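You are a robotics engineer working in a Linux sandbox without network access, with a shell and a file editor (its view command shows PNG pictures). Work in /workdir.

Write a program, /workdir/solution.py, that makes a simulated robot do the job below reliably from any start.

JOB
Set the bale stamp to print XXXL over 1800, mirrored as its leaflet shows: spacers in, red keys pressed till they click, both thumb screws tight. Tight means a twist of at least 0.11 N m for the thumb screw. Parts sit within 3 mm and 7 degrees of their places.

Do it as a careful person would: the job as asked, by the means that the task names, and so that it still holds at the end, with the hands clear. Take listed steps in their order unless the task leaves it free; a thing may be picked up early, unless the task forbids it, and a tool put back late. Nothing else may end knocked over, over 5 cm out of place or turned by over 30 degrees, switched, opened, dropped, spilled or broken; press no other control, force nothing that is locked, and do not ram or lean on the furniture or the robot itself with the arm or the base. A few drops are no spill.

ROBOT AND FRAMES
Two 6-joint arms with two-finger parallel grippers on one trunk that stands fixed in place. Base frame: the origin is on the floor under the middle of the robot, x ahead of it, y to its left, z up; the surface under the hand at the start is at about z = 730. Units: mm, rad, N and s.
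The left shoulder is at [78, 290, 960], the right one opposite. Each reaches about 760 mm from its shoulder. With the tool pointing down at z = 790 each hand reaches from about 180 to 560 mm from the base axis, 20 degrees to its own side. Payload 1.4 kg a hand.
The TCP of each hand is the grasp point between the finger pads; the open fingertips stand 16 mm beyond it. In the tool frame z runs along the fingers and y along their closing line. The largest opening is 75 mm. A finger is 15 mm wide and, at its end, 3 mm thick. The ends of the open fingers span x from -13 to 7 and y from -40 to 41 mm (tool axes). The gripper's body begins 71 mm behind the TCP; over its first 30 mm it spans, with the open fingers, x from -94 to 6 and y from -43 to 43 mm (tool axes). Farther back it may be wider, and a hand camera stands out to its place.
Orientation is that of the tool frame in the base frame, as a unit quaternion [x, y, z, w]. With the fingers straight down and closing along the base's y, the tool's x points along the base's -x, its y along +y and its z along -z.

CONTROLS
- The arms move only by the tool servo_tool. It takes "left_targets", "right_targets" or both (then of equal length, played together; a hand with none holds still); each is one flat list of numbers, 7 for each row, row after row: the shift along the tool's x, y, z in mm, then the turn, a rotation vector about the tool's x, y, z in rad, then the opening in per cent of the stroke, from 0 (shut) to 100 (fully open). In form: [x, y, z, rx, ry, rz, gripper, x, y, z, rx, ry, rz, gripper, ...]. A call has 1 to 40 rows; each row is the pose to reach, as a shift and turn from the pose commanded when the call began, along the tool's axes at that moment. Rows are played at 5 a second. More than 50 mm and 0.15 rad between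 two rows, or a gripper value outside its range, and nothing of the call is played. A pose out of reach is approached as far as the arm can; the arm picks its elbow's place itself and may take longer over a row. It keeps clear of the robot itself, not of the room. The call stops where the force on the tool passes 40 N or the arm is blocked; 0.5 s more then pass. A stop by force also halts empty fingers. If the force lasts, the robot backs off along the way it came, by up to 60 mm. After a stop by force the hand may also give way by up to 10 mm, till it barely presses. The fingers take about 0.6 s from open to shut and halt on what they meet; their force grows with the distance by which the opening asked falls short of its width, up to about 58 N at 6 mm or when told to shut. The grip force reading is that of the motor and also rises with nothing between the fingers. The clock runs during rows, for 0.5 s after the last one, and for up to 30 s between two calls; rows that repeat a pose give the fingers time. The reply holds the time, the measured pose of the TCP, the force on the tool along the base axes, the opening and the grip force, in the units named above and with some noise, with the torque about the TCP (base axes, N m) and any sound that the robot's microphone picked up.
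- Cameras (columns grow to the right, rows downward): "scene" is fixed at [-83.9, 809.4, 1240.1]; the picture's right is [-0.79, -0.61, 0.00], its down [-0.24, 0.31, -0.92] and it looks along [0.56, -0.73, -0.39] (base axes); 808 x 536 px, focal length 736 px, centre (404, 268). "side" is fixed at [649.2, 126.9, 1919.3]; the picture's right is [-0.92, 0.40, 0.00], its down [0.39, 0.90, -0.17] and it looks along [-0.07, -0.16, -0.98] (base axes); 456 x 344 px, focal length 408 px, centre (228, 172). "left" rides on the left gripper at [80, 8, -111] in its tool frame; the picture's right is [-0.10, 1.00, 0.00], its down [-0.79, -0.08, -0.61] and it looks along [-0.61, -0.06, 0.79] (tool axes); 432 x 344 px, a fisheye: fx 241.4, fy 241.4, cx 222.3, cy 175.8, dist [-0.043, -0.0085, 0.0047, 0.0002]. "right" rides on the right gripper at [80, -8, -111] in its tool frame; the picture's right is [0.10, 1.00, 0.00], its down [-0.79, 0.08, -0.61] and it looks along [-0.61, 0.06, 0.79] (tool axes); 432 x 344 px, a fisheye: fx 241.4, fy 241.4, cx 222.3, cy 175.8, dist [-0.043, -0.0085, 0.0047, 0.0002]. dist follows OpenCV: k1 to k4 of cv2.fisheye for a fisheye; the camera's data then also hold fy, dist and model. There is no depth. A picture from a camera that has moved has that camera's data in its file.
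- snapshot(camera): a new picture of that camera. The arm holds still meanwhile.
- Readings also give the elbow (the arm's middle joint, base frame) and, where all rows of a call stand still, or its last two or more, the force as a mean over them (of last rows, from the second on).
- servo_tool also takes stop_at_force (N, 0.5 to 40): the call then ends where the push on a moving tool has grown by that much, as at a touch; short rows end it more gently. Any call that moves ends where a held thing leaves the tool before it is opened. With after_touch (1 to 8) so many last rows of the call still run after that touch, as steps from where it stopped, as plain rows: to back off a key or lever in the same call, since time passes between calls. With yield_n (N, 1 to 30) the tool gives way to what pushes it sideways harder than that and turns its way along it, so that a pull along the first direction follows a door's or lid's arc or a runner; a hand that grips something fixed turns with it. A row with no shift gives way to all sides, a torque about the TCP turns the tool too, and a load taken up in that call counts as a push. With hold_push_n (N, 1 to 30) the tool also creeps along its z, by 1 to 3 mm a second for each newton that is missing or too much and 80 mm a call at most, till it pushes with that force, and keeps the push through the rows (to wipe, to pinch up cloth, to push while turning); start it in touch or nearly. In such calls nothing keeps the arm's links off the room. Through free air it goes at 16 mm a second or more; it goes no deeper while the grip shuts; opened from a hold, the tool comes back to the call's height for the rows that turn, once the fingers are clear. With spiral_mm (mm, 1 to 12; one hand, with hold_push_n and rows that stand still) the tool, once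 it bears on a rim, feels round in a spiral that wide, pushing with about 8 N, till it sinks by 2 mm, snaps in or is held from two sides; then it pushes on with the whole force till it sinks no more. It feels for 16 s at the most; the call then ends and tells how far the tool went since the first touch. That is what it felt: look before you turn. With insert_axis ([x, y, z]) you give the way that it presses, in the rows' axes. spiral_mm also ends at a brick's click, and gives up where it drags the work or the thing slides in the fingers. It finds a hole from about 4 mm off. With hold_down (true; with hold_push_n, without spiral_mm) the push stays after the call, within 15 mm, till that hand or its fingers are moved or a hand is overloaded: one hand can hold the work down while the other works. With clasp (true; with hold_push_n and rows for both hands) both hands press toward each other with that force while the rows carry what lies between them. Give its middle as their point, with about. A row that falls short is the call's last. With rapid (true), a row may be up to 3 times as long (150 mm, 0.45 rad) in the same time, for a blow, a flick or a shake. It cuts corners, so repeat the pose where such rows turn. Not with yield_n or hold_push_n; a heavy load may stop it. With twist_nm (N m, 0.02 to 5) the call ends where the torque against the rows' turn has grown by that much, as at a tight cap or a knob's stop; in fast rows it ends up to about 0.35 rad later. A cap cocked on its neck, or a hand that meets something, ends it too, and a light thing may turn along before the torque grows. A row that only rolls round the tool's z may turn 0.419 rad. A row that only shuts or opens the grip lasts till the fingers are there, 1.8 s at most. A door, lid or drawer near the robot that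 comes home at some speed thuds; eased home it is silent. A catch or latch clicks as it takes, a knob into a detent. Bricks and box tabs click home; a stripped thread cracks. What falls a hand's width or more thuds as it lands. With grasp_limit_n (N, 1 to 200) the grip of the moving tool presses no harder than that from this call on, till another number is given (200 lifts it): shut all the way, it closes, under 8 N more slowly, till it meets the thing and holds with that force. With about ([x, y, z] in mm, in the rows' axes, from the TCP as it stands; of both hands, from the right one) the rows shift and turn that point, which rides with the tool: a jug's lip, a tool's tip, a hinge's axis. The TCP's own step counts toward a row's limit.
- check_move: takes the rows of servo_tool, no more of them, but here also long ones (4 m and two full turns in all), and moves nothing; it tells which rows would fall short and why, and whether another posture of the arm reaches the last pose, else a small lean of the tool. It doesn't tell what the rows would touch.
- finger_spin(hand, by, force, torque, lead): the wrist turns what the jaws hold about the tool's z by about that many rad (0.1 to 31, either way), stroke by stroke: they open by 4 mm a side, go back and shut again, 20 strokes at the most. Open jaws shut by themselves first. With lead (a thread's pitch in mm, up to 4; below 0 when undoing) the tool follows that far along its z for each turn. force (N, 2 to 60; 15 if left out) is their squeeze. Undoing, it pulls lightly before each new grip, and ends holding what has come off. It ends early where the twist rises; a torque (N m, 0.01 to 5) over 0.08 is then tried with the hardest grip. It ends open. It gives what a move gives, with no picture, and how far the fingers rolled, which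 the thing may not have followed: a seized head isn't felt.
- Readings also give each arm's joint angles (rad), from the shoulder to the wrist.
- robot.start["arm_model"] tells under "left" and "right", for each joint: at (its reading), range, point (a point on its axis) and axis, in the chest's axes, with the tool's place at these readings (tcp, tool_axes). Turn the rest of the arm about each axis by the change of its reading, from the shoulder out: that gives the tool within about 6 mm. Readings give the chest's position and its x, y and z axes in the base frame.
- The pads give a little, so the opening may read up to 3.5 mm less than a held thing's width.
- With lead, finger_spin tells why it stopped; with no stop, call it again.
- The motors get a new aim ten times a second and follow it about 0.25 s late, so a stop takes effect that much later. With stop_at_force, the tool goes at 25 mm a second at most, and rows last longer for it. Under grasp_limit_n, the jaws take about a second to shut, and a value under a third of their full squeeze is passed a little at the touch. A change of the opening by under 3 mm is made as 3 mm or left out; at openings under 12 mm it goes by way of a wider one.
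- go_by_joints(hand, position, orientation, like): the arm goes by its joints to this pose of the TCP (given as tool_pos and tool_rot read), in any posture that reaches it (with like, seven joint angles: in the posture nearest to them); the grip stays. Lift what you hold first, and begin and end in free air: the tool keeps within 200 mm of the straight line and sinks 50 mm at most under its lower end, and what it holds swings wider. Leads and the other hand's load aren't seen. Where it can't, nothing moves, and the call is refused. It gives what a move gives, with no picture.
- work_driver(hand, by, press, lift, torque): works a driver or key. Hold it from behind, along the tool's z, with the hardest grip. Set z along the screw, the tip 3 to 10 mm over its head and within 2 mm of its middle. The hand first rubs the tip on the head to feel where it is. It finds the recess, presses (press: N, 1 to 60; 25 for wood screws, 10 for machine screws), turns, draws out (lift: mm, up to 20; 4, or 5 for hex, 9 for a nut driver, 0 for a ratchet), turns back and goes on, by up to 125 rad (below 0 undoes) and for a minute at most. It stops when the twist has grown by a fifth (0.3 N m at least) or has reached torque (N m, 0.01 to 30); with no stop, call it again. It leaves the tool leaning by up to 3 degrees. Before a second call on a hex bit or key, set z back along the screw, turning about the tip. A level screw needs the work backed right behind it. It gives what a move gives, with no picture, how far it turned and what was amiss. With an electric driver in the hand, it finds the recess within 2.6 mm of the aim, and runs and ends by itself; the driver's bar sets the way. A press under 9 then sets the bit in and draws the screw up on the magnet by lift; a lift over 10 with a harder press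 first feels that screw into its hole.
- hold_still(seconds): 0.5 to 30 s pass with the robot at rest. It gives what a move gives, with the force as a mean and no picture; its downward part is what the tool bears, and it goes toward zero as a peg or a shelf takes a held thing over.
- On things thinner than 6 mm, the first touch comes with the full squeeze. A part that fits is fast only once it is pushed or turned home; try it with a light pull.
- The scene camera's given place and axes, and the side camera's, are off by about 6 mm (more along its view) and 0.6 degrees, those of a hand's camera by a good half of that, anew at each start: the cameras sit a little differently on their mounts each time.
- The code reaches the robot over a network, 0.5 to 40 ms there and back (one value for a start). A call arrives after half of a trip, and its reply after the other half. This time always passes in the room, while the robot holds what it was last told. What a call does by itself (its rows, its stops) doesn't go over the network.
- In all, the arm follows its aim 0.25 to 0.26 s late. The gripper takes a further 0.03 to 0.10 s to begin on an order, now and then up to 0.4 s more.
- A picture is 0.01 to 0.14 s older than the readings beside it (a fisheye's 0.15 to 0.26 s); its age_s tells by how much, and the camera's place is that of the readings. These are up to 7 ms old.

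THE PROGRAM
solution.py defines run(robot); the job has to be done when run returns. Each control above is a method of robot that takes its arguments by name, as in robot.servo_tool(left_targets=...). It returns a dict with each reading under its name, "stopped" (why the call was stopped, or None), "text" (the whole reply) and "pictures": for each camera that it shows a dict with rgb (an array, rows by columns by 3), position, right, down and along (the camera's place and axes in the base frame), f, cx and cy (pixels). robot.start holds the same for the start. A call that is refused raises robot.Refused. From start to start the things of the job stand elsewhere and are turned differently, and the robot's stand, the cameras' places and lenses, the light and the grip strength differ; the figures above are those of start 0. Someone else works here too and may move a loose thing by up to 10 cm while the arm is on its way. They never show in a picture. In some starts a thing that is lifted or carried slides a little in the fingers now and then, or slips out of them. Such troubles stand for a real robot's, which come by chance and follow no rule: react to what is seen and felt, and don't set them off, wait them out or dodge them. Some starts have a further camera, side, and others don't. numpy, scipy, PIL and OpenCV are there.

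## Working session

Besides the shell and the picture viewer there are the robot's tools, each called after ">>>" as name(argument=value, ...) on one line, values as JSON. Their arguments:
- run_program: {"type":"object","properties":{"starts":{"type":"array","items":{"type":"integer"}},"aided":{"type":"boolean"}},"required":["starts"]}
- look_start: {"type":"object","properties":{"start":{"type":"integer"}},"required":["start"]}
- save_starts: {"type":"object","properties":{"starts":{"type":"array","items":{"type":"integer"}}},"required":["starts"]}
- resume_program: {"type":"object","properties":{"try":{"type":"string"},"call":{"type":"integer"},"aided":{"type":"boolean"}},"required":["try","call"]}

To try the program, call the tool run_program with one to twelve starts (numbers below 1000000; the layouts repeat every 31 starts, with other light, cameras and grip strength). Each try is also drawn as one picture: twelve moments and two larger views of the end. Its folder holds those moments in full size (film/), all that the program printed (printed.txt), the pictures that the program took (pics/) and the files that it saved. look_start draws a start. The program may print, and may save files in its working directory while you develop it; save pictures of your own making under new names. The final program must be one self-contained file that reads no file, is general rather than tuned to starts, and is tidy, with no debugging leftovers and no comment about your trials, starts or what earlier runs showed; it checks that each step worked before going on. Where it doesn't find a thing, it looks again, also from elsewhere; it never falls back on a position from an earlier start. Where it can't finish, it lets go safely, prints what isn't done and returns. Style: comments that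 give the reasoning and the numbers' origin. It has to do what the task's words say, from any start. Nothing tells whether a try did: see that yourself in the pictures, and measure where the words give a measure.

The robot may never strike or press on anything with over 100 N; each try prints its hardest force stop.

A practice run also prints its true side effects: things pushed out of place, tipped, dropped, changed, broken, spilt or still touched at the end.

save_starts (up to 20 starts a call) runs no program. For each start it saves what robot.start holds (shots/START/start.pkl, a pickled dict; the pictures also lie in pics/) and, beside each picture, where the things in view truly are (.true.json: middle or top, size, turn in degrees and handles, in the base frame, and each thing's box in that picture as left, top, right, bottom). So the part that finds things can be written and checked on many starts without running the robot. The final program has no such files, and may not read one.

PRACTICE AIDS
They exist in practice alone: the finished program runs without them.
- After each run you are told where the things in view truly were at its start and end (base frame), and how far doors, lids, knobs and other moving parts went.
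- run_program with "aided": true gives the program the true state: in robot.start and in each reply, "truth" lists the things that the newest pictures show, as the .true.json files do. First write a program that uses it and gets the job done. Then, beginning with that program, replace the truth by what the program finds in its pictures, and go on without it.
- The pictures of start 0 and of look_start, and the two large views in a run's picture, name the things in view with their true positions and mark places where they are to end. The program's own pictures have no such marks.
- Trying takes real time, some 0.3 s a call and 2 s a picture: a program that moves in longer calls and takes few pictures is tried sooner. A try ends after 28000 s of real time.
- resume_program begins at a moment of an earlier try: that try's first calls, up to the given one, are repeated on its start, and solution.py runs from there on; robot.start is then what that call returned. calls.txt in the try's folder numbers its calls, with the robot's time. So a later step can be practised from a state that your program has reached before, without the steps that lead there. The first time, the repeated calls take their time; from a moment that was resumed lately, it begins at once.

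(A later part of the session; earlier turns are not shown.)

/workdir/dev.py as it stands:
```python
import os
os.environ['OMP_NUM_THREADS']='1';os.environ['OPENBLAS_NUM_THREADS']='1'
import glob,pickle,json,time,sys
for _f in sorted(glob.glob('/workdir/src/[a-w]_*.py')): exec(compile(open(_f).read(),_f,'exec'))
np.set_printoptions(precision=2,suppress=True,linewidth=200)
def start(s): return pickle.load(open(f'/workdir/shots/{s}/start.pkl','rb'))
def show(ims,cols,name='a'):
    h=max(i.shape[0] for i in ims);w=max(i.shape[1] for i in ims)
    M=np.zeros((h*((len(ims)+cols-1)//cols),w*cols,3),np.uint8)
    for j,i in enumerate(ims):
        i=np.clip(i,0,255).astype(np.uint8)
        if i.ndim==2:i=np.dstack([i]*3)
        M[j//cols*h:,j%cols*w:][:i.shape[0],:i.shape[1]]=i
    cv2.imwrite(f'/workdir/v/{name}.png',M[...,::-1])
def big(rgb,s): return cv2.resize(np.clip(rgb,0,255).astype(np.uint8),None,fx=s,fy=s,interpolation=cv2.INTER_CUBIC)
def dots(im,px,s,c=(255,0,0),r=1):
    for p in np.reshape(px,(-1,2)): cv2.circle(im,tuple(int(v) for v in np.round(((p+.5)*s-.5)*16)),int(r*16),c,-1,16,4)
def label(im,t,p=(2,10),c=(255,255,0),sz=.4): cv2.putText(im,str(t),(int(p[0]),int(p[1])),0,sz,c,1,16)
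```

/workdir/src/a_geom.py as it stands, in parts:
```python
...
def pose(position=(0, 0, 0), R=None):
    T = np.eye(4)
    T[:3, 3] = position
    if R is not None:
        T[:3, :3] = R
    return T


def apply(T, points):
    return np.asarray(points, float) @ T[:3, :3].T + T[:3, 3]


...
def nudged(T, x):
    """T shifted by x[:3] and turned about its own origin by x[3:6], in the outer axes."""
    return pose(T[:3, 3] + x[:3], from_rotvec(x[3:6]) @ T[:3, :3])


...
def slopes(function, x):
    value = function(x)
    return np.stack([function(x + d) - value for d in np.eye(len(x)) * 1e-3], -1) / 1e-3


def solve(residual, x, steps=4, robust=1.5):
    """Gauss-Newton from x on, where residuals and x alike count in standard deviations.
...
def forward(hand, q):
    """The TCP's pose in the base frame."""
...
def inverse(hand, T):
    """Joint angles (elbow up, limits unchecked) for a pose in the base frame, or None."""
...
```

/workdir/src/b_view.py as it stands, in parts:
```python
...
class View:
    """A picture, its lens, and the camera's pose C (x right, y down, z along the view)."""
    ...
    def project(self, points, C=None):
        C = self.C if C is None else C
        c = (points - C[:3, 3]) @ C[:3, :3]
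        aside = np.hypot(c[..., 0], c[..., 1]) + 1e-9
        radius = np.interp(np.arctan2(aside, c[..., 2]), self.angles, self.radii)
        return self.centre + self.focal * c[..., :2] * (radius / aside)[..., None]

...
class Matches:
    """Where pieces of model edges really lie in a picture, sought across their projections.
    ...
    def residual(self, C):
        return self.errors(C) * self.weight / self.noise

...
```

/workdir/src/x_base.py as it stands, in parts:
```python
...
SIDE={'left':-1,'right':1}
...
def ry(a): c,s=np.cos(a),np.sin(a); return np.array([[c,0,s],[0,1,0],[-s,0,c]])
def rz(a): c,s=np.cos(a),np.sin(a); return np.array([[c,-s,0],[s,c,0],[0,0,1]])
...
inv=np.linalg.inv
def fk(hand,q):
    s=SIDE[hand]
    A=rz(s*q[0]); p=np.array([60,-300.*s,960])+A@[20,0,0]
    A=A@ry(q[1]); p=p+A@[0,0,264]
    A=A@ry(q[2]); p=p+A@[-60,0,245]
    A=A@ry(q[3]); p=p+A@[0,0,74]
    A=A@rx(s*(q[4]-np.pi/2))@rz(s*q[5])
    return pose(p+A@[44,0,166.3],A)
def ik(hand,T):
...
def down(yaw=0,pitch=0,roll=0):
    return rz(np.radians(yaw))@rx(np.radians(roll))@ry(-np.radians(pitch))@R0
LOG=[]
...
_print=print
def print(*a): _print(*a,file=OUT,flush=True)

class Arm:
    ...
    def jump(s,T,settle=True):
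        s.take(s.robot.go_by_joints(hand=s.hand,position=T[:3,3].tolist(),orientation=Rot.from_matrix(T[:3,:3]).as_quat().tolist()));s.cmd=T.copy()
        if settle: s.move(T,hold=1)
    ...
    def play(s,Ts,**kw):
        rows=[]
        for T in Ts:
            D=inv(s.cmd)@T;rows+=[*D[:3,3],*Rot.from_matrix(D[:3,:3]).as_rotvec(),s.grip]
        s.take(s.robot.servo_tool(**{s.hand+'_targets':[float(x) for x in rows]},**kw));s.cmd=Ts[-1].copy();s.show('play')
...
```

```bash
cd /workdir && cat runs/007_start25/printed.txt | tail -5; cat > t6.py <<'EOF'
from dev import *
from scipy.optimize import least_squares
np.set_printoptions(precision=1)
def torq(h,q):
    # potential energy slopes
    def U(q):
        s=SIDE[h];R=rz(s*q[0])@ry(q[1]);e=R[:,2]*264;R=R@ry(q[2]);w=e+R@FOREARM
        T=forward(h,q);return (1.2*e[2]+0.9*w[2]+1.2*(apply(T,[-40,0,-110])[2]))*9.81e-3
    return slopes(U,q)
for s in (20,22):
  L=pickle.load(open(f'cal{s}.pkl','rb'))
  for mode in ('off','sag','sag+scale'):
    def model(x,h,q):
        y=x[6:][24*(h=='right'):]
        return nudged(pose([0,0,740]),x[:6])@pose([0,0,-740])@forward(h,q[0]+y[:6]+y[12:18]*q[1]*(mode!='off')+y[18:24]*(q[0]-[.3,.8,1.3,1,1.57,0])*('scale' in mode))@nudged(MOUNT[h],y[6:12])
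    Q=[inverse(l['cam'],l['C0']@inv(MOUNT[l['cam']])) for l in L];Q=[(q,torq(l['cam'],q)) for q,l in zip(Q,L)]
    def E(x): return np.array([gap(model(x,l['cam'],q)@inv(MOUNT[l['cam']]),l['C']@inv(MOUNT[l['cam']]))*[1,1,1,200,200,200] for q,l in zip(Q,L)])
    y=np.r_[[.05]*6,3,3,3,[.005]*3,[.02]*6,[.02]*6];sg=np.r_[20,20,3,.003,.003,.03,y,y]
    r=least_squares(lambda x:np.r_[E(x*sg).ravel(),x],np.zeros(54),loss='soft_l1');x=r.x*sg
    print(s,mode,x[:3],x[3:6]*1000,'rms',E(x).std(0).round(2).tolist())
    for y in (x[6:30],x[30:]):print('   ',y[:6]*1000,y[6:9],y[9:12]*1000,y[12:18]*1000,y[18:]*1000)
    if mode=='sag':
      D=[]
      for q,l in zip(Q,L):
        h=l['cam'];y=x[6:][24*(h=='right'):];B=nudged(pose([0,0,740]),x[:6])@pose([0,0,-740]);M=nudged(MOUNT[h],y[6:12])
        q2=inverse(h,inv(B)@l['C']@inv(M));q1=inverse(h,inv(B)@model(x,h,q)@inv(M))
        D.append((q2-q1)*1000)
      D=np.array(D);print('  joint resid by pattern',[D[k::4].std(0) for k in range(4)])
print(np.percentile([q[1] for q in Q],[0,50,100],0))
EOF
python3 t6.py
```

```text
           ~~~~~~~~~~~~^^
Refused: 100.13333333333333 is not a number from 0 to 100
20 off [-1.4  0.5 -4.9] [ -1.8 -18.4   8. ] rms [1.21, 0.94, 0.71, 0.58, 0.81, 0.42]
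    [  2.5  18.6   1.1 -28.4   1.6  85.9] [-3.6  0.3 -0.5] [ 6.9 -1.7 -0.6] [ 0. -0.  0. -0. -0. -0.] [-0.  0.  0.  0. -0. -0.]
    [-30.3  12.2  23.1 -30.3 -44.6  10.6] [ 3.1  1.7 -9.6] [-0.3 -3.2 -0.5] [0. 0. 0. 0. 0. 0.] [0. 0. 0. 0. 0. 0.]
20 sag [-1.   0.2 -4.2] [ -2.1 -17.8   7.3] rms [1.14, 0.93, 0.65, 0.51, 0.6, 0.41]
    [  2.1   2.5   3.1 -25.    1.9  86.2] [-3.6  0.4  1.9] [ 7.2 -1.5 -0.6] [  0.   -0.9  -0.1  -8.  -19.2  -0.9] [-0. -0. -0.  0.  0. -0.]
    [-29.3  -2.1  28.  -25.6 -44.7  11. ] [ 3.1  1.8 -7.1] [-0.3 -3.  -0.5] [  0.   -0.9   1.3 -13.  -12.7  -0.7] [0. 0. 0. 0. 0. 0.]
  joint resid by pattern [array([2.2, 3.5, 6.7, 4.3, 2.8, 1.5]), array([2.1, 4.9, 9.2, 5.8, 3.6, 1.9]), array([1.2, 3.4, 7.4, 5. , 1.9, 1.4]), array([2. , 2.6, 6.6, 3.8, 2.7, 2.1])]
20 sag+scale [ 1.8 -0.3 -4.2] [ -2.4 -18.2   5.8] rms [0.81, 0.81, 0.62, 0.5, 0.63, 0.5]
    [  1.1  20.5   7.9 -28.5   2.3  88.1] [-3.5  0.4  2.7] [ 7.3 -2.6 -0.6] [-0.   1.8 -2.7 -3.1 -6.4 -0.2] [10.1 20.1 -4.1 -5.2 -9.3 -0.4]
    [-26.   -4.4  34.3 -24.  -45.3  14. ] [ 3.2  1.7 -5.3] [ 0.  -3.3 -0.4] [  0.   -0.4   0.9  -8.7 -10.7  -1.8] [  7.7   3.3  -5.4 -10.   -2.1  -0.2]
22 off [ 5.5 -3.7 -5.6] [  0.1 -17.7  42.6] rms [1.15, 0.88, 0.74, 0.7, 0.92, 0.39]
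    [ 19.7  14.4   5.2 -39.4 -51.6 -20.1] [-4.1 -1.  -2.8] [ 2.4 -9.3  0.4] [ 0. -0.  0.  0.  0.  0.] [-0.  0. -0.  0. -0. -0.]
    [-42.   18.    7.2  56.8  -3.4  33.1] [  2.4  -2.2 -12.3] [-1.7  1.4  0.9] [0. 0. 0. 0. 0. 0.] [0. 0. 0. 0. 0. 0.]
22 sag [ 6.4 -3.  -6.2] [  0.  -16.   41.2] rms [1.09, 0.73, 0.66, 0.58, 0.61, 0.39]
    [ 20.1 -10.6  17.7 -34.1 -51.6 -18.4] [-3.7 -1.2 -0.7] [ 2.1 -9.6  0.5] [ 0.  -1.4  1.9 -6.8 -8.5 -0.5] [ 0. -0.  0. -0.  0. -0.]
    [-41.1  -6.2  -2.1  65.   -3.   32.8] [ 2.5 -2.2 -9.2] [-1.9  1.   0.9] [ -0.   -1.3  -1.8 -11.4 -26.6  -1.5] [0. 0. 0. 0. 0. 0.]
  joint resid by pattern [array([1.8, 4.7, 9.2, 6.2, 3.6, 2. ]), array([2.6, 4. , 6.9, 5. , 2.1, 2.4]), array([ 3. ,  7.4, 13.9,  8.2,  2.7,  3.7]), array([ 1.6,  5.7, 10.2,  6.1,  2.4,  1.5])]
22 sag+scale [ 8.  -2.6 -4. ] [  0.1 -16.4  41.6] rms [0.94, 0.7, 0.67, 0.61, 0.61, 0.37]
    [ 21.3  10.4  25.3 -43.6 -51.8 -17.1] [-3.7 -1.4 -0.1] [  2.1 -10.1   0.5] [-0.   0.8  0.8 -6.4 -0.8 -1. ] [ 4.6  8.  -6.7 -2.5 -5.3  0.6]
    [-41.5  -1.8  19.9  55.4  -3.1  33.7] [ 2.6 -2.2 -8.7] [-1.8 -0.   0.9] [ -0.   -0.5  -0.4 -14.   -8.8  -1.2] [  5.6  -0.1  -6.5   0.4 -12.7   0.9]
[[  0.  -12.9  -5.7  -0.6  -0.2  -0. ]
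 [  0.  -10.   -5.1  -0.1  -0.    0. ]
 [  0.   -5.9  -4.1   0.5   0.1   0. ]]
```

```bash
cd /workdir && cat > t6.py <<'EOF'
from dev import *
from scipy.optimize import least_squares
np.set_printoptions(precision=1)
def torq(h,q):
    def U(q):
        s=SIDE[h];R=rz(s*q[0])@ry(q[1]);e=R[:,2]*264;R=R@ry(q[2]);w=e+R@FOREARM
        T=forward(h,q);return (1.2*e[2]+0.9*w[2]+1.2*(apply(T,[-40,0,-110])[2]))*9.81e-3
    return slopes(U,q)
for s in (20,22):
 for h in SIDE:
  L=[l for l in pickle.load(open(f'cal{s}.pkl','rb')) if l['cam']==h]
  print(s,h,np.median([gap(MOUNT[h],inv(l['T'])@l['C0'])*[1,1,1,1e3,1e3,1e3] for l in L],0))
  for mode in ('sag','sag+scale'):
    def model(x,h,q):
        y=x[6:]
        return nudged(pose(ARM_ROOT[h]),x[:6])@pose(-ARM_ROOT[h])@forward(h,q[0]+y[:6]+y[12:18]*q[1]*(mode!='off')+y[18:24]*(q[0]-[.3,.8,1.3,1,1.57,0])*('scale' in mode))@nudged(MOUNT[h],y[6:12])
    Q=[inverse(l['cam'],l['C0']@inv(MOUNT[l['cam']])) for l in L];Q=[(q,torq(l['cam'],q)) for q,l in zip(Q,L)]
    def E(x): return np.array([gap(model(x,l['cam'],q)@inv(MOUNT[l['cam']]),l['C']@inv(MOUNT[l['cam']]))*[1,1,1,200,200,200] for q,l in zip(Q,L)])
    Wt=[np.linalg.cholesky(inv(inv(l['inf']+1e-9*np.eye(6))+np.diag([.3,.3,.3,.001,.001,.001])**2)).T for l in L]
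    def F(x): return np.array([w@gap(inv(l['W'])@model(x,h,q),inv(l['W'])@l['C']) for q,l,w in zip(Q,L,Wt)])
    y=np.r_[[.05]*6,3,3,3,[.005]*3,[.02]*6,[.02]*6];sg=np.r_[20,20,5,.03,.03,.03,y]
    r=least_squares(lambda x:np.r_[F(x*sg).ravel(),x],np.zeros(30),loss='soft_l1');x=r.x*sg
    print(' ',mode,x[:3],x[3:6]*1000,'rms',E(x).std(0).round(2).tolist(),F(x).std().round(2))
    for y in (x[6:30],):print('     ',y[:6]*1000,y[6:9],y[9:12]*1000,y[12:18]*1000,y[18:]*1000)
EOF
python3 t6.py
```

```text
20 left [ 0.1  0.1  0.2  0.5 -0.7 -0.9]
  sag [-6.4  4.  -3.3] [  5.3 -12.1   0.1] rms [0.6, 0.59, 0.49, 0.42, 0.52, 0.41] 1.34
      [ -0.2  -8.3  11.  -19.3  -3.1  91.2] [-3.4  0.   3.5] [ 5.6 -1.3 -0.5] [  0.   -1.2   2.8 -10.3 -14.9  -6.7] [0. 0. 0. 0. 0. 0.]
  sag+scale [-5.3  3.4 -1.6] [  5.1 -11.7   0.3] rms [0.59, 0.58, 0.47, 0.4, 0.55, 0.35] 1.27
      [ -0.8  12.7   9.5 -27.3  -2.8  91.3] [-3.4  0.1  3.6] [ 5.6 -2.1 -0.5] [ -0.    0.9   0.3 -10.6   1.6  -2. ] [  3.8  14.3   0.1   4.1 -11.   -0.5]
20 right [ 0.   0.3 -0.2  0.1 -0.6 -0. ]
  sag [-2.5 -3.  -0. ] [ -7.4 -16.6  -3.6] rms [0.47, 0.77, 0.45, 0.41, 0.36, 0.38] 1.44
      [-10.    4.1  20.2 -25.1 -48.7  19.6] [ 3.1  1.5 -5.3] [ 0.4 -3.1 -0.3] [ -0.   -0.6   1.2 -13.5  -7.6  -4.9] [0. 0. 0. 0. 0. 0.]
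  sag+scale [-2.3 -3.  -1.5] [ -7.2 -16.8  -3.6] rms [0.48, 0.77, 0.42, 0.43, 0.35, 0.37] 1.41
      [-10.1 -23.7  26.8 -19.  -48.7  19.6] [ 3.1  1.5 -4.9] [ 0.4 -3.2 -0.3] [ -0.   -2.9   3.3 -14.9  -6.2  -6.7] [  1.2 -13.    1.6   0.4  -1.5   0.1]
22 left [-0.1  0.2  0.   0.8 -0.7 -1.1]
  sag [-9.2  3.6 -2.8] [  4.1 -17.2   3.8] rms [0.62, 0.58, 0.34, 0.43, 0.51, 0.39] 1.31
      [-10.8  -1.8   6.9 -35.3 -56.  -11.3] [-3.5 -2.1  1.3] [ 0.7 -9.7  0.7] [ -0.   -1.    0.8  -8.1 -11.1  -5.3] [0. 0. 0. 0. 0. 0.]
  sag+scale [-9.1  3.7 -2.7] [  4.1 -17.2   3.8] rms [0.62, 0.57, 0.35, 0.42, 0.51, 0.39] 1.3
      [-10.8  -7.   13.9 -35.8 -56.1 -11.2] [-3.6 -2.1  1.3] [  0.6 -10.4   0.7] [-0.  -1.4  2.  -9.6  6.8 -6. ] [  0.   -4.   -1.    0.5 -11.6  -0.1]
22 right [-0.1  0.4 -0.2  0.9 -0.  -0.1]
  sag [15.2 -2.3 -3.1] [ -3.9 -11.8   0.9] rms [0.72, 0.71, 0.69, 0.6, 0.67, 0.38] 1.52
      [ 2.5 -1.3 -0.8 58.2 -5.3 36. ] [ 2.3 -2.  -9.8] [-1.1  1.6  0.8] [  0.   -0.8  -1.7 -10.5 -16.   -8.8] [0. 0. 0. 0. 0. 0.]
  sag+scale [16.  -2.  -0.4] [ -3.7 -11.8   0.9] rms [0.7, 0.72, 0.7, 0.6, 0.61, 0.32] 1.49
      [ 2.4  2.9 16.9 46.3 -4.9 36.4] [ 2.4 -2.  -9.9] [-1.1  1.2  0.8] [ -0.   -0.4  -0.5 -15.4  -9.   -7. ] [ 2.4 -1.7 -3.4  5.  -3.9  0.7]
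```

```bash
cd /workdir && cat > t3.py <<'EOF'
from dev import *
from scipy.optimize import least_squares
from scipy.sparse import lil_matrix
V=[];N=0
for s in range(12):
    d=start(s)
    for h in SIDE: V.append((h,View(d['pictures'][h]),75.,N));N+=1
L=pickle.load(open('runs/006_start4/log.pkl','rb'));print([l['width'] for l in L])
for l in L[30:36]*3:
    if l['width']>20: V.append(('left',View(l['pic']),l['width'],N))
N+=1
for s in (20,22):
    L=pickle.load(open(f'runs/007_start{s}/log.pkl','rb'))
    for h in SIDE:
        for l in [l for l in L if l['cam']==h][:8]: V.append((h,View(l['pic']),75,N))
        N+=1
ZO=np.array([14,8,0,-10,-20,-30,-42.]);ZB=np.array([15,5,-10,-25.,-42,-52])
P0=np.r_[7,16.5,2.8,3.9,5.3,7.1,11.1,15.3,20.3, -5,-14,-25,-34,-52,-80,0,0];NP=len(P0)
def mod2(P,w):
    out=[]
    for sg in(1,-1):
        o=np.c_[0*ZO+P[0],sg*(w/2+P[2:9]),ZO];b=np.c_[P[9:15],sg*(w/2+P[15]+P[16]*(15-ZB)/67),ZB]
        t=np.array([(P[0]-.5,sg*(w/2+.7),P[1]),(P[0]-.5,sg*(w/2+1.6),P[1])])
        for c in(o,b,t):
            for a,bb in zip(c,c[1:]):
                p=np.linspace(a,bb,4);out.append(np.stack([p[:-1],p[1:]],1))
    return np.vstack(out)
X=np.zeros((N,6));P=P0.copy();sig=np.r_[3,2,3,.005,.005,.005]
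for it,reach in enumerate((10,4,3,2,1.5,1.5)):
    M=[Matches(v,nudged(MOUNT[h],X[k]*sig),mod2(P,w),v.rgb,'step',reach,15,max(.25,reach/5)) for h,v,w,k in V]
    for m,(h,v,w,k) in zip(M,V): m.idx=norm(m.points[:,None]-mod2(P,w).mean(1),axis=2).argmin(1)
    for k in range(N):
        X[k]=solve(lambda x:np.concatenate([m.residual(nudged(MOUNT[v[0]],x*sig)) for m,v in zip(M,V) if v[3]==k]),X[k])[0]
    if it>=3:
        def f(z):
            r=[];c={}
            for m,(h,v,w,k) in zip(M,V):
                if w not in c:c[w]=mod2(z[:NP],w).mean(1)
                m.points=c[w][m.idx];r.append(m.residual(nudged(MOUNT[h],z[NP+6*k:][:6]*sig)))
            return np.concatenate(r+[z[NP:]])
        n=sum(len(m.points) for m in M);S=lil_matrix((n+6*N,NP+6*N));i=0
        for m,v in zip(M,V): S[i:i+len(m.points),:NP]=1;S[i:i+len(m.points),NP+6*v[3]:NP+6+6*v[3]]=1;i+=len(m.points)
        for j in range(6*N):S[n+j,NP+j]=1
        r=least_squares(f,np.r_[P,X.ravel()],jac_sparsity=S,loss='soft_l1',x_scale='jac',max_nfev=30);P=r.x[:NP];X=r.x[NP:].reshape(-1,6);print(P,np.median(abs(r.fun)))
print(X.mean(0),X.std(0));print(X[-5:]*sig*[1,1,1,1e3,1e3,1e3])
o=[]
for j in (24,26,len(V)-1,len(V)-12):
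    h,v,w,k=V[j];im=big(v.rgb*1.5,3.5);dots(im,v.project(mod2(P,w).mean(1),nudged(MOUNT[h],X[k]*sig)),3.5);o.append(im[430:1060,330:1230])
show(o,2)
EOF
python3 t3.py
```

```text
[75.1, 75.1, 75.1, 75.1, 75.1, 75.1, 75.1, 75.1, 75.1, 75.1, 75.1, 75.1, 75.1, 75.1, 75.1, 75.1, 75.1, 75.1, 75.1, 75.1, 75.1, 75.1, 75.1, 75.1, 75.1, 75.1, 75.1, 75.1, 75.1, 75.1, 75.1, 60.0, 40.0, 29.9, 22.0, 13.9, 0.0, 0.0, 0.0, 0.0, 0.0]
[   6.79   16.74    3.13    4.19    5.64    7.35   11.32   15.53   20.47   -3.72  -15.25  -27.69  -39.74  -54.6  -104.78   -0.09    2.61] 0.22169825343586716
[   6.81   16.89    3.17    4.23    5.67    7.4    11.4    15.6    20.54   -3.65  -15.6   -28.64  -41.    -55.95 -112.71   -0.16    3.17] 0.26055462629524484
[   6.82   17.03    3.19    4.25    5.69    7.43   11.46   15.66   20.59   -3.73  -15.71  -28.75  -41.11  -56.14 -114.35   -0.16    3.2 ] 0.26661491291262684
[ 0.02 -0.08  0.42 -0.31  0.08 -0.29] [1.   0.93 1.28 0.59 0.73 0.66]
[[ 1.47 -1.67  1.   -5.26 -4.35 -5.13]
 [-2.95 -1.15  6.09  1.45  1.84 -5.89]
 [ 3.    1.21 -2.73 -1.65  1.82 -1.1 ]
 [-2.95 -2.45  4.12 -1.22 -6.34  0.22]
 [ 1.91 -2.66 -7.65 -1.29  6.77 -5.33]]
```

View /workdir/v/a.png

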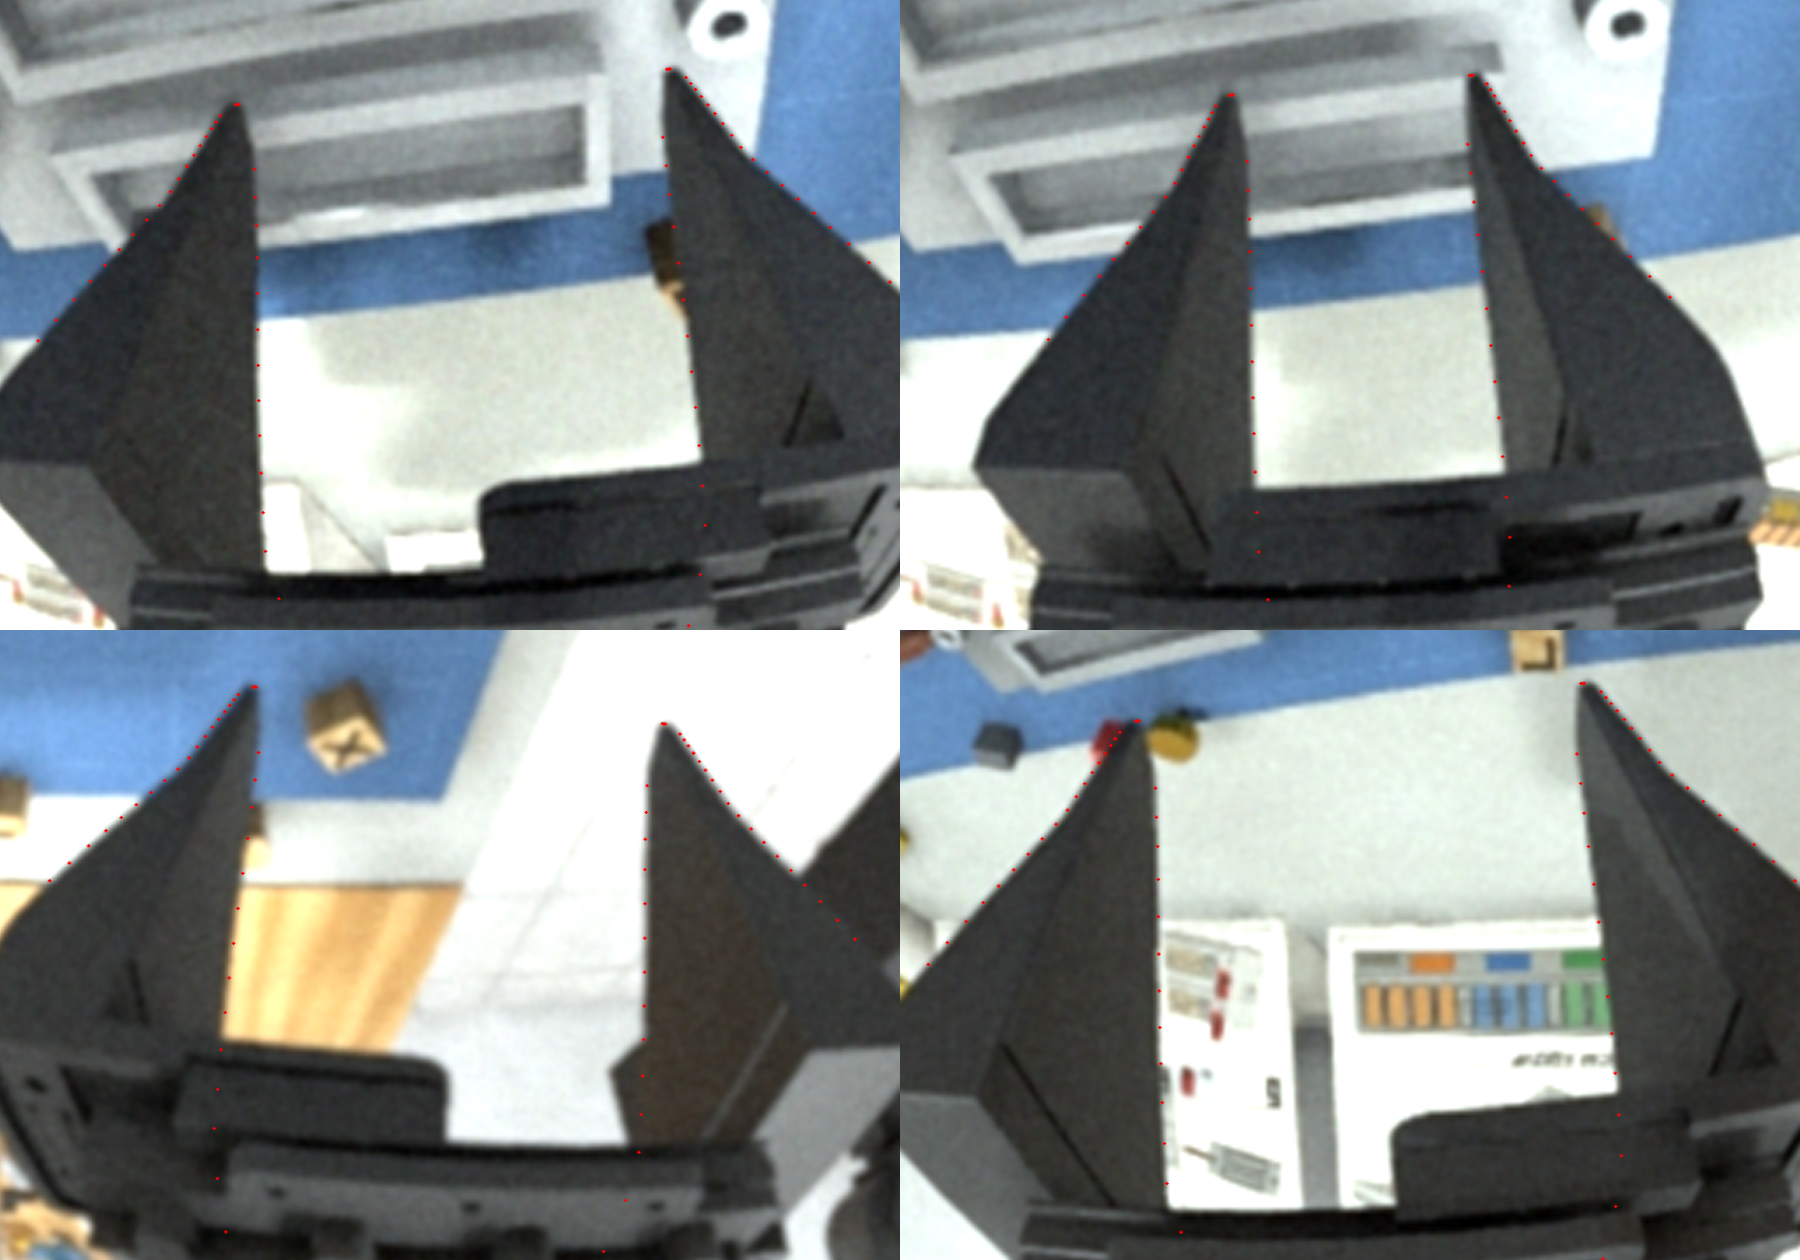

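```bash
cd /workdir && cat > src/x4.py <<'EOF'
def main(robot):
    L=Arm(robot,'left');R=Arm(robot,'right')
    R.jump(pose([280,-380,930],down()))
    rng=np.random.default_rng(1)
    for A,T in ((L,pose([430,80,830],down(-70,10))),(L,pose([580,80,830],down(0,35))),(L,pose([300,380,830],down(0,0))),(R,pose([430,-80,830],down(70,10)))):
        A.jump(T);q0=ik(A.hand,T);c=q0.copy();d=np.ones(6)
        LOG.append([])
        for k in range(50):
            if k%10<8:
                d=np.where(c-q0>.03,-1,np.where(c-q0<-.03,1,d*np.where(rng.random(6)<.12,-1,1)))
                c=c+d*rng.choice([1,2,3,5,8,14,22],6)*1e-3
            A.play([fk(A.hand,c)]*(1 if k%10<9 else 10));LOG[-1].append((c,A.q,A.T,A.F,A.M,A.r['time_s']))
EOF
cat src/x_base.py src/x4.py > solution.py
```

```text
(no output)
```

>>> run_program(starts=[4,25])

```text
start 4: the program ran to its end; ended at 195 s after 210 calls; force stops 0; side effects: none; picture: runs/008_start4/film.png
truly, at the start (base frame, mm): letter x type middle [450.0, 322.0, 752.0], turned -51.0 degrees; letter x type middle [191.0, 372.0, 740.0], turned -17.0 degrees; letter x type middle [358.0, -32.0, 752.0], turned 132.0 degrees; letter l type middle [531.0, 136.0, 752.0], turned -66.0 degrees; spacer block middle [416.0, -254.0, 750.0], turned -139.0 degrees; figure one type middle [262.0, 222.0, 752.0], turned 86.0 degrees; figure eight type middle [196.0, 155.0, 741.0], turned -79.0 degrees; figure nought type middle [225.0, 79.0, 752.0], turned -138.0 degrees; figure nought type middle [324.0, 363.0, 752.0], turned 86.0 degrees; spacer block middle [282.0, -194.0, 750.0], turned 177.0 degrees; locking key middle [227.0, -128.0, 751.0], turned 82.0 degrees; locking key middle [363.0, -298.0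, 741.0], turned -179.0 degrees; thumb screw middle [562.0, -122.0, 741.0], turned 8.0 degrees; thumb screw middle [290.0, 52.0, 751.0], turned -148.0 degrees; figure seven type middle [270.0, 176.0, 752.0], turned -85.0 degrees; blue work board middle [385.0, 50.0, 742.0], turned -90.0 degrees
truly, at the end (base frame, mm): letter x type middle [450.0, 322.0, 752.0], turned -51.0 degrees; letter x type middle [191.0, 372.0, 740.0], turned -17.0 degrees; letter x type middle [358.0, -32.0, 752.0], turned 132.0 degrees; letter l type middle [531.0, 136.0, 752.0], turned -66.0 degrees; spacer block middle [416.0, -254.0, 750.0], turned -139.0 degrees; figure one type middle [262.0, 222.0, 752.0], turned 86.0 degrees; figure eight type middle [196.0, 155.0, 741.0], turned -79.0 degrees; figure nought type middle [225.0, 79.0, 752.0], turned -138.0 degrees; figure nought type middle [324.0, 363.0, 752.0], turned 86.0 degrees; spacer block middle [282.0, -194.0, 750.0], turned 177.0 degrees; locking key middle [227.0, -128.0, 751.0], turned 82.0 degrees; locking key middle [363.0, -298.0, 741.0], turned -179.0 degrees; thumb screw middle [562.0, -122.0, 741.0], turned 8.0 degrees; thumb screw middle [290.0, 52.0, 751.0], turned -148.0 degrees; stamp type holder middle [445.0, 11.0, 749.0], turned -90.0 degrees; blue work board middle [385.0, 50.0, 742.0], turned -90.0 degrees

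start 25: the program ran to its end; ended at 199 s after 210 calls; force stops 0; side effects: none; picture: runs/008_start25/film.png
truly, at the start (base frame, mm): letter x type middle [195.0, 365.0, 740.0], turned 120.0 degrees; letter x type middle [254.0, 56.0, 752.0], turned -95.0 degrees; letter x type middle [297.0, 385.0, 752.0], turned 17.0 degrees; letter l type middle [296.0, 448.0, 739.0], turned 38.0 degrees; spacer block middle [320.0, -63.0, 750.0], turned 45.0 degrees; figure one type middle [326.0, 326.0, 752.0], turned 13.0 degrees; figure eight type middle [488.0, 246.0, 752.0], turned -16.0 degrees; figure nought type middle [497.0, 343.0, 752.0], turned -139.0 degrees; figure nought type middle [259.0, 126.0, 752.0], turned 125.0 degrees; spacer block middle [327.0, -11.0, 750.0], turned 174.0 degrees; locking key middle [300.0, 66.0, 751.0], turned -118.0 degrees; locking key middle [357.0, 59.0, 751.0], turned 50.0 degrees; thumb screw middle [531.0, 53.0, 751.0], turned 55.0 degrees; thumb screw middle [265.0, -100.0, 751.0], turned -23.0 degrees; letter m type middle [335.0, 164.0, 752.0], turned -95.0 degrees; blue work board middle [385.0, 100.0, 742.0], turned -90.0 degrees
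truly, at the end (base frame, mm): letter x type middle [195.0, 365.0, 740.0], turned 120.0 degrees; letter x type middle [254.0, 56.0, 752.0], turned -95.0 degrees; letter x type middle [297.0, 385.0, 752.0], turned 17.0 degrees; letter l type middle [296.0, 448.0, 739.0], turned 38.0 degrees; spacer block middle [320.0, -63.0, 750.0], turned 45.0 degrees; figure one type middle [326.0, 326.0, 752.0], turned 13.0 degrees; figure eight type middle [488.0, 246.0, 752.0], turned -16.0 degrees; figure nought type middle [497.0, 343.0, 752.0], turned -139.0 degrees; figure nought type middle [259.0, 126.0, 752.0], turned 125.0 degrees; spacer block middle [327.0, -11.0, 750.0], turned 174.0 degrees; locking key middle [300.0, 66.0, 751.0], turned -118.0 degrees; locking key middle [357.0, 59.0, 751.0], turned 50.0 degrees; thumb screw middle [531.0, 53.0, 751.0], turned 55.0 degrees; thumb screw middle [265.0, -100.0, 751.0], turned -23.0 degrees; figure seven type middle [270.0, 226.0, 752.0], turned -85.0 degrees; stamp type holder middle [445.0, 61.0, 749.0], turned -90.0 degrees
```

```bash
cd /workdir && cat > t7.py <<'EOF'
from dev import *
o=[]
for s in (4,25):
  for D in pickle.load(open(f'runs/008_start{s}/log.pkl','rb')):
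    c=np.array([d[0] for d in D])*1e3;q=np.array([d[1] for d in D])*1e3
    for j in range(6):
        im=np.full((130,300,3),255,np.uint8);m=c[:,j].mean()
        for y,col in ((c[:,j]-m,(150,150,150)),(q[:,j]-m,(0,0,255)),((c-q)[:,j]*3,(255,0,0)),(0*q[:,j],(0,0,0))):
            cv2.polylines(im,[np.c_[np.arange(50)*5.8*16,(65-y*1.2)*16].astype(np.int32)],False,col,1,16,4)
        e=(c-q)[1:,j];dq=np.diff(q[:,j]);label(im,'%.1f+-%.1f  %.1f+-%.1f'%(e[dq>1].mean(),e[dq>1].std(),e[dq<-1].mean(),e[dq<-1].std()),c=(0,0,0))
        o.append(im)
show(o,6)
EOF
python3 t7.py
```

```text
(no output)
```

View /workdir/v/a.png

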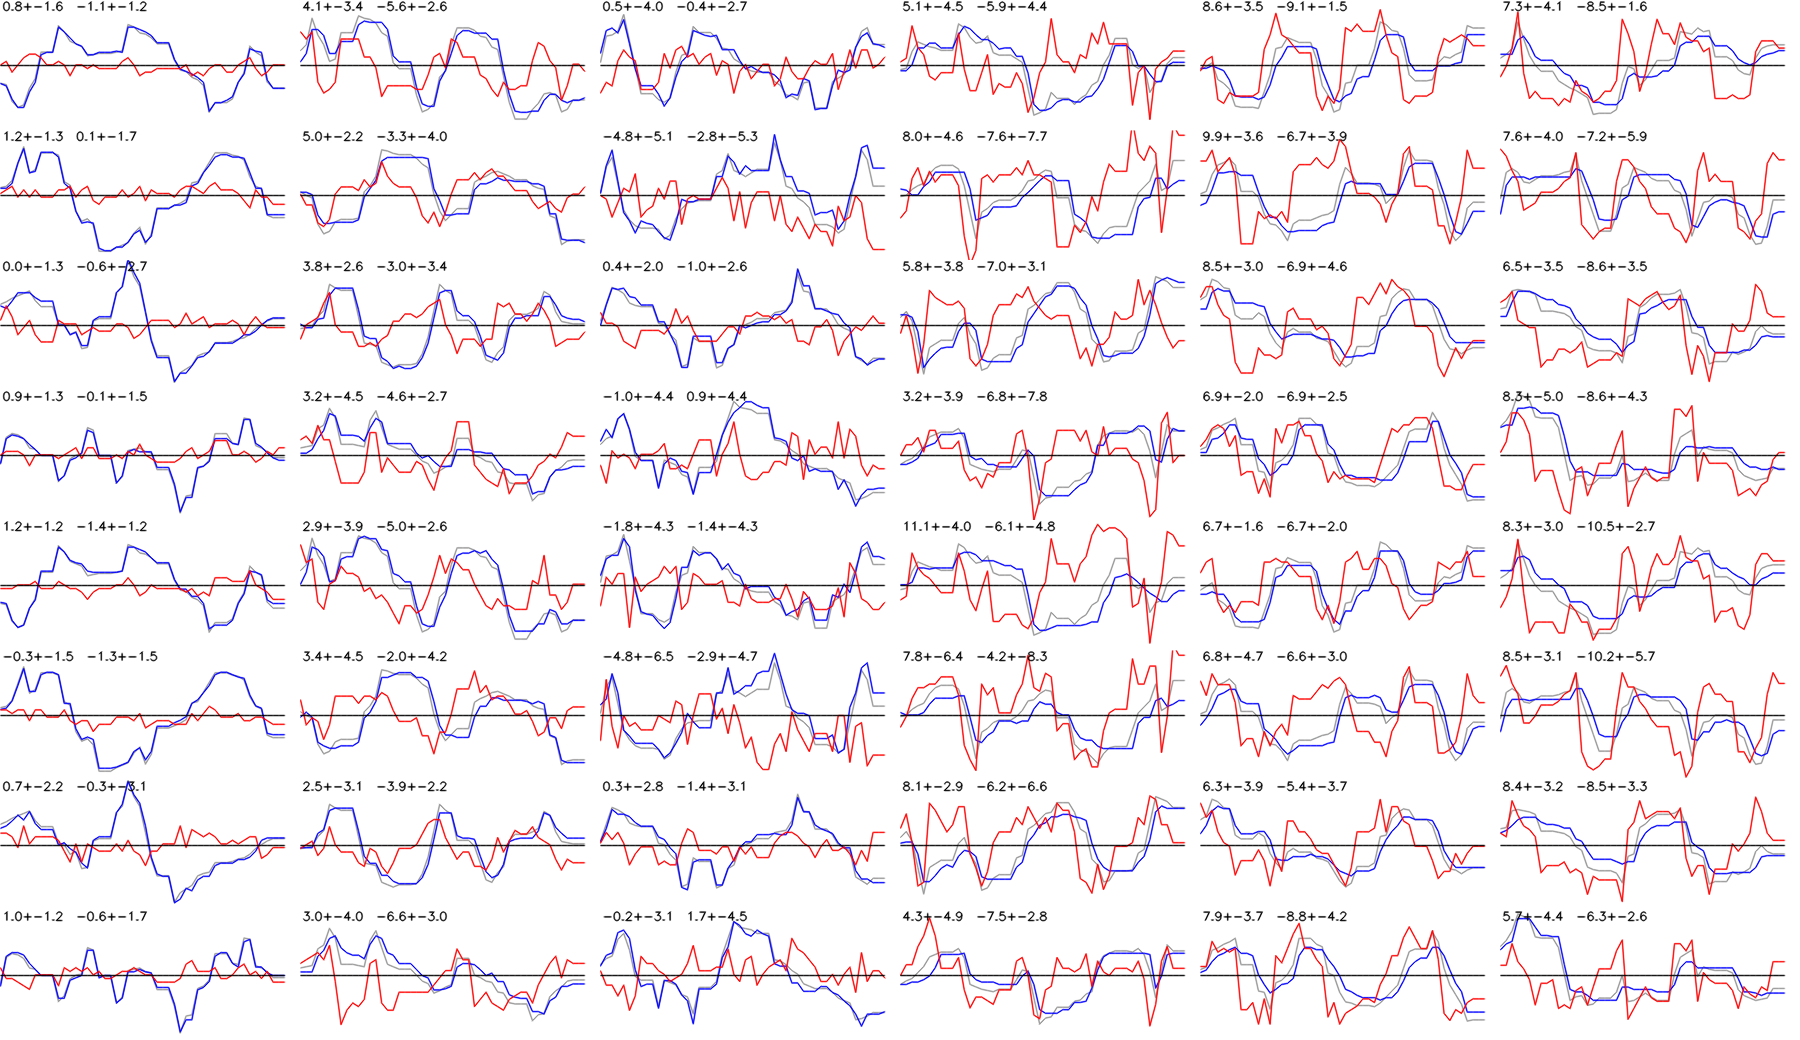

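```bash
cd /workdir && cat > t7.py <<'EOF'
from dev import *
np.set_printoptions(precision=1)
o=[]
for s in (4,25):
  for n,D in enumerate(pickle.load(open(f'runs/008_start{s}/log.pkl','rb'))):
    h='left' if n<3 else 'right'
    c=np.array([d[0] for d in D])*1e3;q=np.array([d[1] for d in D])*1e3
    tau=np.array([slopes(lambda x:gap(forward(h,d[1]),forward(h,x)),d[1]).T@np.r_[d[3]*1e-3,d[4]] for d in D])
    r=[]
    for j in range(6):
        e=(c-q)[:,j];p=np.polyfit(e,tau[:,j],1);r.append('%.0f/%.1f'%(p[0]*1e3,np.std((tau[:,j]-p[1])/p[0]-e)))
    print(r)
    if s==4 and n==0:
        for j in (1,2,3):
            print('dc',np.diff(c[:,j]).round().astype(int)[:39]);print('dq',np.diff(q[:,j]).round().astype(int)[:39]);print('e ',(c-q)[1:,j].round().astype(int)[:39])
EOF
python3 t7.py
```

```text
['12/19.4', '-9/26.7', '-26/17.3', '-9/41.7', '-2/47.2', '-1/44.2']
dc [  5  22 -14  -8 -14   2  22   0   0  14  -2  -1  -3  -8  -3 -22  -5   0   0 -22 -14   2   5  22   5  22  14   0   0  -2  -5  -1  -8  -2 -22 -22 -14   0   0]
dq [  7  20   0  -5 -15   0  10   0   0  14   3  -1   0   0  -6 -22  -5   0   0 -21 -14  -2   0  21   9  14  15   4   0  -2   0   0  -5   0 -26 -20 -14  -1   0]
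e  [ 7  9 -5 -8 -7 -5  7  7  7  7  2  2 -1 -9 -6 -6 -6 -6 -6 -7 -7 -3  2  3 -1  7  6  2  2  2 -3 -4 -7 -9 -5 -7 -7 -6 -6]
dc [ 22   1   3  14 -22 -22 -22   0   0  -5  -2   3  22  14   2  22  -5   0   0  -5  -8  -1  -8  -3  -5  -2  -1   0   0  -8  -3  -8  -1  -3  14   1 -22   0   0]
dq [ 19   2  -4  11 -20 -21 -14   0   0  -7 -10   7  17  13   5  21  -2  -2  -1   1 -12   0   0  -9  -7   2  -3  -2   0  -2  -5 -14   3  -1  14  -2 -24   1   0]
e  [-5 -6  1  4  2  1 -7 -7 -7 -5  3 -1  4  5  2  3  0  2  3 -3  1  0 -8 -2  0 -4 -2  0  0 -6 -4  2 -2 -4 -4 -1  1  0  0]
dc [  1  14   8  -2  -2  -1  -2   0   0  22  -3  -8  -5   1   5 -14  -2   0   0  -3  -3 -22 -22   2   3  14  -5   0   0  -5   5   3   8   3  14   8  14   0   0]
dq [  0   5  14   0   4   0  -4   0   0  11   7  -2  -5  -4   0  -3  -5   1   0  -7   0 -14 -26  -5   0   2   5   2   0  -2   0   4   1   6   8  14  14   0   0]
e  [  2  11   5   3  -3  -4  -2  -2  -2   9  -1  -7  -7  -2   3  -8  -5  -6  -6  -2  -5 -13  -9  -2   1  13   3   1   1  -2   3   2   9   6  12   6   6   6   6]
['-13/20.0', '6/59.7', '22/23.6', '-22/16.8', '-3/29.2', '1/69.4']
['-8/15.7', '1/280.6', '-53/5.8', '8/31.4', '1/58.4', '-2/14.3']
['7/36.9', '-12/25.5', '-16/27.1', '8/40.0', '-3/35.7', '-1/45.5']
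['6/33.3', '-4/77.2', '8/64.1', '-7/50.9', '-3/29.3', '-2/18.8']
['-77/3.5', '-11/33.5', '21/24.0', '-8/48.7', '-2/53.2', '-2/23.8']
['-12/12.3', '-9/18.5', '15/28.2', '-7/41.2', '3/25.5', '-2/18.7']
['12/18.5', '-7/42.7', '-23/21.3', '2/182.2', '-0/8499.4', '-2/22.0']
```

```bash
cd /workdir && cat > src/x4.py <<'EOF'
def main(robot):
    L=Arm(robot,'left');R=Arm(robot,'right')
    R.jump(pose([280,-380,930],down()))
    rng=np.random.default_rng(1)
    pats=[[(15,25),(15,25),(15,0),(10,0),(5,0),(0,0)],
          [(12,25),(12,25),(12,12),(12,0),(9,0),(6,0),(4,0),(2,0),(0,0),(0,0)],
          [(12,30),(12,30),(12,-20),(12,-20),(12,14),(12,14),(12,0),(8,0),(4,0),(0,0),(0,0)],
          [(12,25),(12,25),(12,0),(12,0),(0,0),(0,0)]]
    for A,T in ((L,pose([430,80,810],down(-70,10))),(L,pose([580,80,810],down(0,35))),(R,pose([380,-130,810],down(80,0)))):
        A.jump(T)
        for n,pat in enumerate(pats):
          E=[];Q=[]
          for k in range(9):
            G=T.copy();G[:3,3]+=rng.uniform(-3,3,3)
            up=lambda h:ik(A.hand,pose(G[:3,3]+[0,0,h],G[:3,:3]))
            s=np.array([.3,-.5,-.7,1,1,1])
            A.play([fk(A.hand,up(h)+a*1e-3*s) for h,a in pat]);E.append(A.T[:3,3]-G[:3,3]);Q.append(1e3*(A.q-up(0)))
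          _print(n,np.mean(E,0),np.std(E,0),np.mean(Q,0).round(),np.std(Q,0).round(1))
EOF
cat src/x_base.py src/x4.py > solution.py
```

```text
(no output)
```

>>> run_program(starts=[25], aided=true)

```text
start 25: the program ran to its end; ended at 247 s after 116 calls; force stops 0; side effects: none; picture: runs/009_start25/film.png
truly, at the start (base frame, mm): letter x type middle [195.0, 365.0, 740.0], turned 120.0 degrees; letter x type middle [254.0, 56.0, 752.0], turned -95.0 degrees; letter x type middle [297.0, 385.0, 752.0], turned 17.0 degrees; letter l type middle [296.0, 448.0, 739.0], turned 38.0 degrees; spacer block middle [320.0, -63.0, 750.0], turned 45.0 degrees; figure one type middle [326.0, 326.0, 752.0], turned 13.0 degrees; figure eight type middle [488.0, 246.0, 752.0], turned -16.0 degrees; figure nought type middle [497.0, 343.0, 752.0], turned -139.0 degrees; figure nought type middle [259.0, 126.0, 752.0], turned 125.0 degrees; spacer block middle [327.0, -11.0, 750.0], turned 174.0 degrees; locking key middle [300.0, 66.0, 751.0], turned -118.0 degrees; locking key middle [357.0, 59.0, 751.0], turned 50.0 degrees; thumb screw middle [531.0, 53.0, 751.0], turned 55.0 degrees; thumb screw middle [265.0, -100.0, 751.0], turned -23.0 degrees; letter m type middle [335.0, 164.0, 752.0], turned -95.0 degrees; blue work board middle [385.0, 100.0, 742.0], turned -90.0 degrees
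truly, at the end (base frame, mm): letter x type middle [195.0, 365.0, 740.0], turned 120.0 degrees; letter x type middle [254.0, 56.0, 752.0], turned -95.0 degrees; letter x type middle [297.0, 385.0, 752.0], turned 17.0 degrees; letter l type middle [296.0, 448.0, 739.0], turned 38.0 degrees; spacer block middle [320.0, -63.0, 750.0], turned 45.0 degrees; figure one type middle [326.0, 326.0, 752.0], turned 13.0 degrees; figure eight type middle [488.0, 246.0, 752.0], turned -16.0 degrees; figure nought type middle [497.0, 343.0, 752.0], turned -139.0 degrees; figure nought type middle [259.0, 126.0, 752.0], turned 125.0 degrees; spacer block middle [327.0, -11.0, 750.0], turned 174.0 degrees; locking key middle [300.0, 66.0, 751.0], turned -118.0 degrees; locking key middle [357.0, 59.0, 751.0], turned 50.0 degrees; thumb screw middle [531.0, 53.0, 751.0], turned 55.0 degrees; thumb screw middle [265.0, -100.0, 751.0], turned -23.0 degrees; stamp type holder middle [445.0, 61.0, 749.0], turned -90.0 degrees; thread reel middle [365.0, -280.0, 757.0], turned 90.0 degrees
0 [-1.07  1.42  2.56] [0.6  0.51 0.45] [ 1. -5. -1. 12.  9.  9.] [0.6 2.3 4.6 3.5 0.8 1.5]
1 [-0.26  1.16  2.37] [0.29 0.26 0.5 ] [ 0. -3. -3. 10.  7.  8.] [1.  2.  4.3 4.3 2.5 1.2]
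2 [-0.83  0.99  2.56] [0.53 0.38 0.79] [-1. -6. -0.  9.  1.  0.] [0.8 3.3 4.1 3.4 1.4 2.1]
3 [-0.72  1.8   2.22] [0.88 0.56 0.72] [ 0. -4. -2. 11.  8.  8.] [1.9 2.6 4.3 3.7 1.5 1.6]
0 [-1.29  0.9   2.5 ] [0.45 0.42 0.41] [ 1. -5. -3. 15.  8. 10.] [0.8 2.5 5.3 5.1 2.3 1.5]
1 [-1.34  0.99  2.41] [0.45 0.23 0.72] [ 0. -7.  0. 12.  5.  8.] [1.3 1.9 3.2 3.2 1.8 1.4]
2 [-1.02  0.69  2.43] [0.42 0.25 0.78] [-0. -4. -4. 13.  1.  2.] [0.9 3.3 4.4 4.6 1.5 1.6]
3 [-1.04  1.04  2.34] [0.66 0.69 0.36] [ 1. -6. -1. 11.  8.  9.] [1.5 2.7 5.3 3.7 2.9 1.6]
0 [-0.27 -1.2   2.35] [0.49 0.52 0.48] [ 0. -4. -3. 10.  7.  7.] [1.  2.9 2.7 2.4 1.3 2.3]
1 [ 0.14 -1.19  2.23] [0.25 0.54 0.4 ] [ 0. -5. -0.  5.  9.  7.] [0.8 2.1 3.3 2.8 1.6 1. ]
2 [-0.55 -0.27  1.79] [0.44 0.32 0.28] [-1. -6.  2.  3. -1.  3.] [0.7 2.5 3.  3.1 1.3 1.8]
3 [-0.13 -0.72  1.85] [0.57 0.35 0.41] [ 1. -4. -0.  4.  8.  8.] [0.7 1.8 3.6 2.6 1.3 1.5]
```

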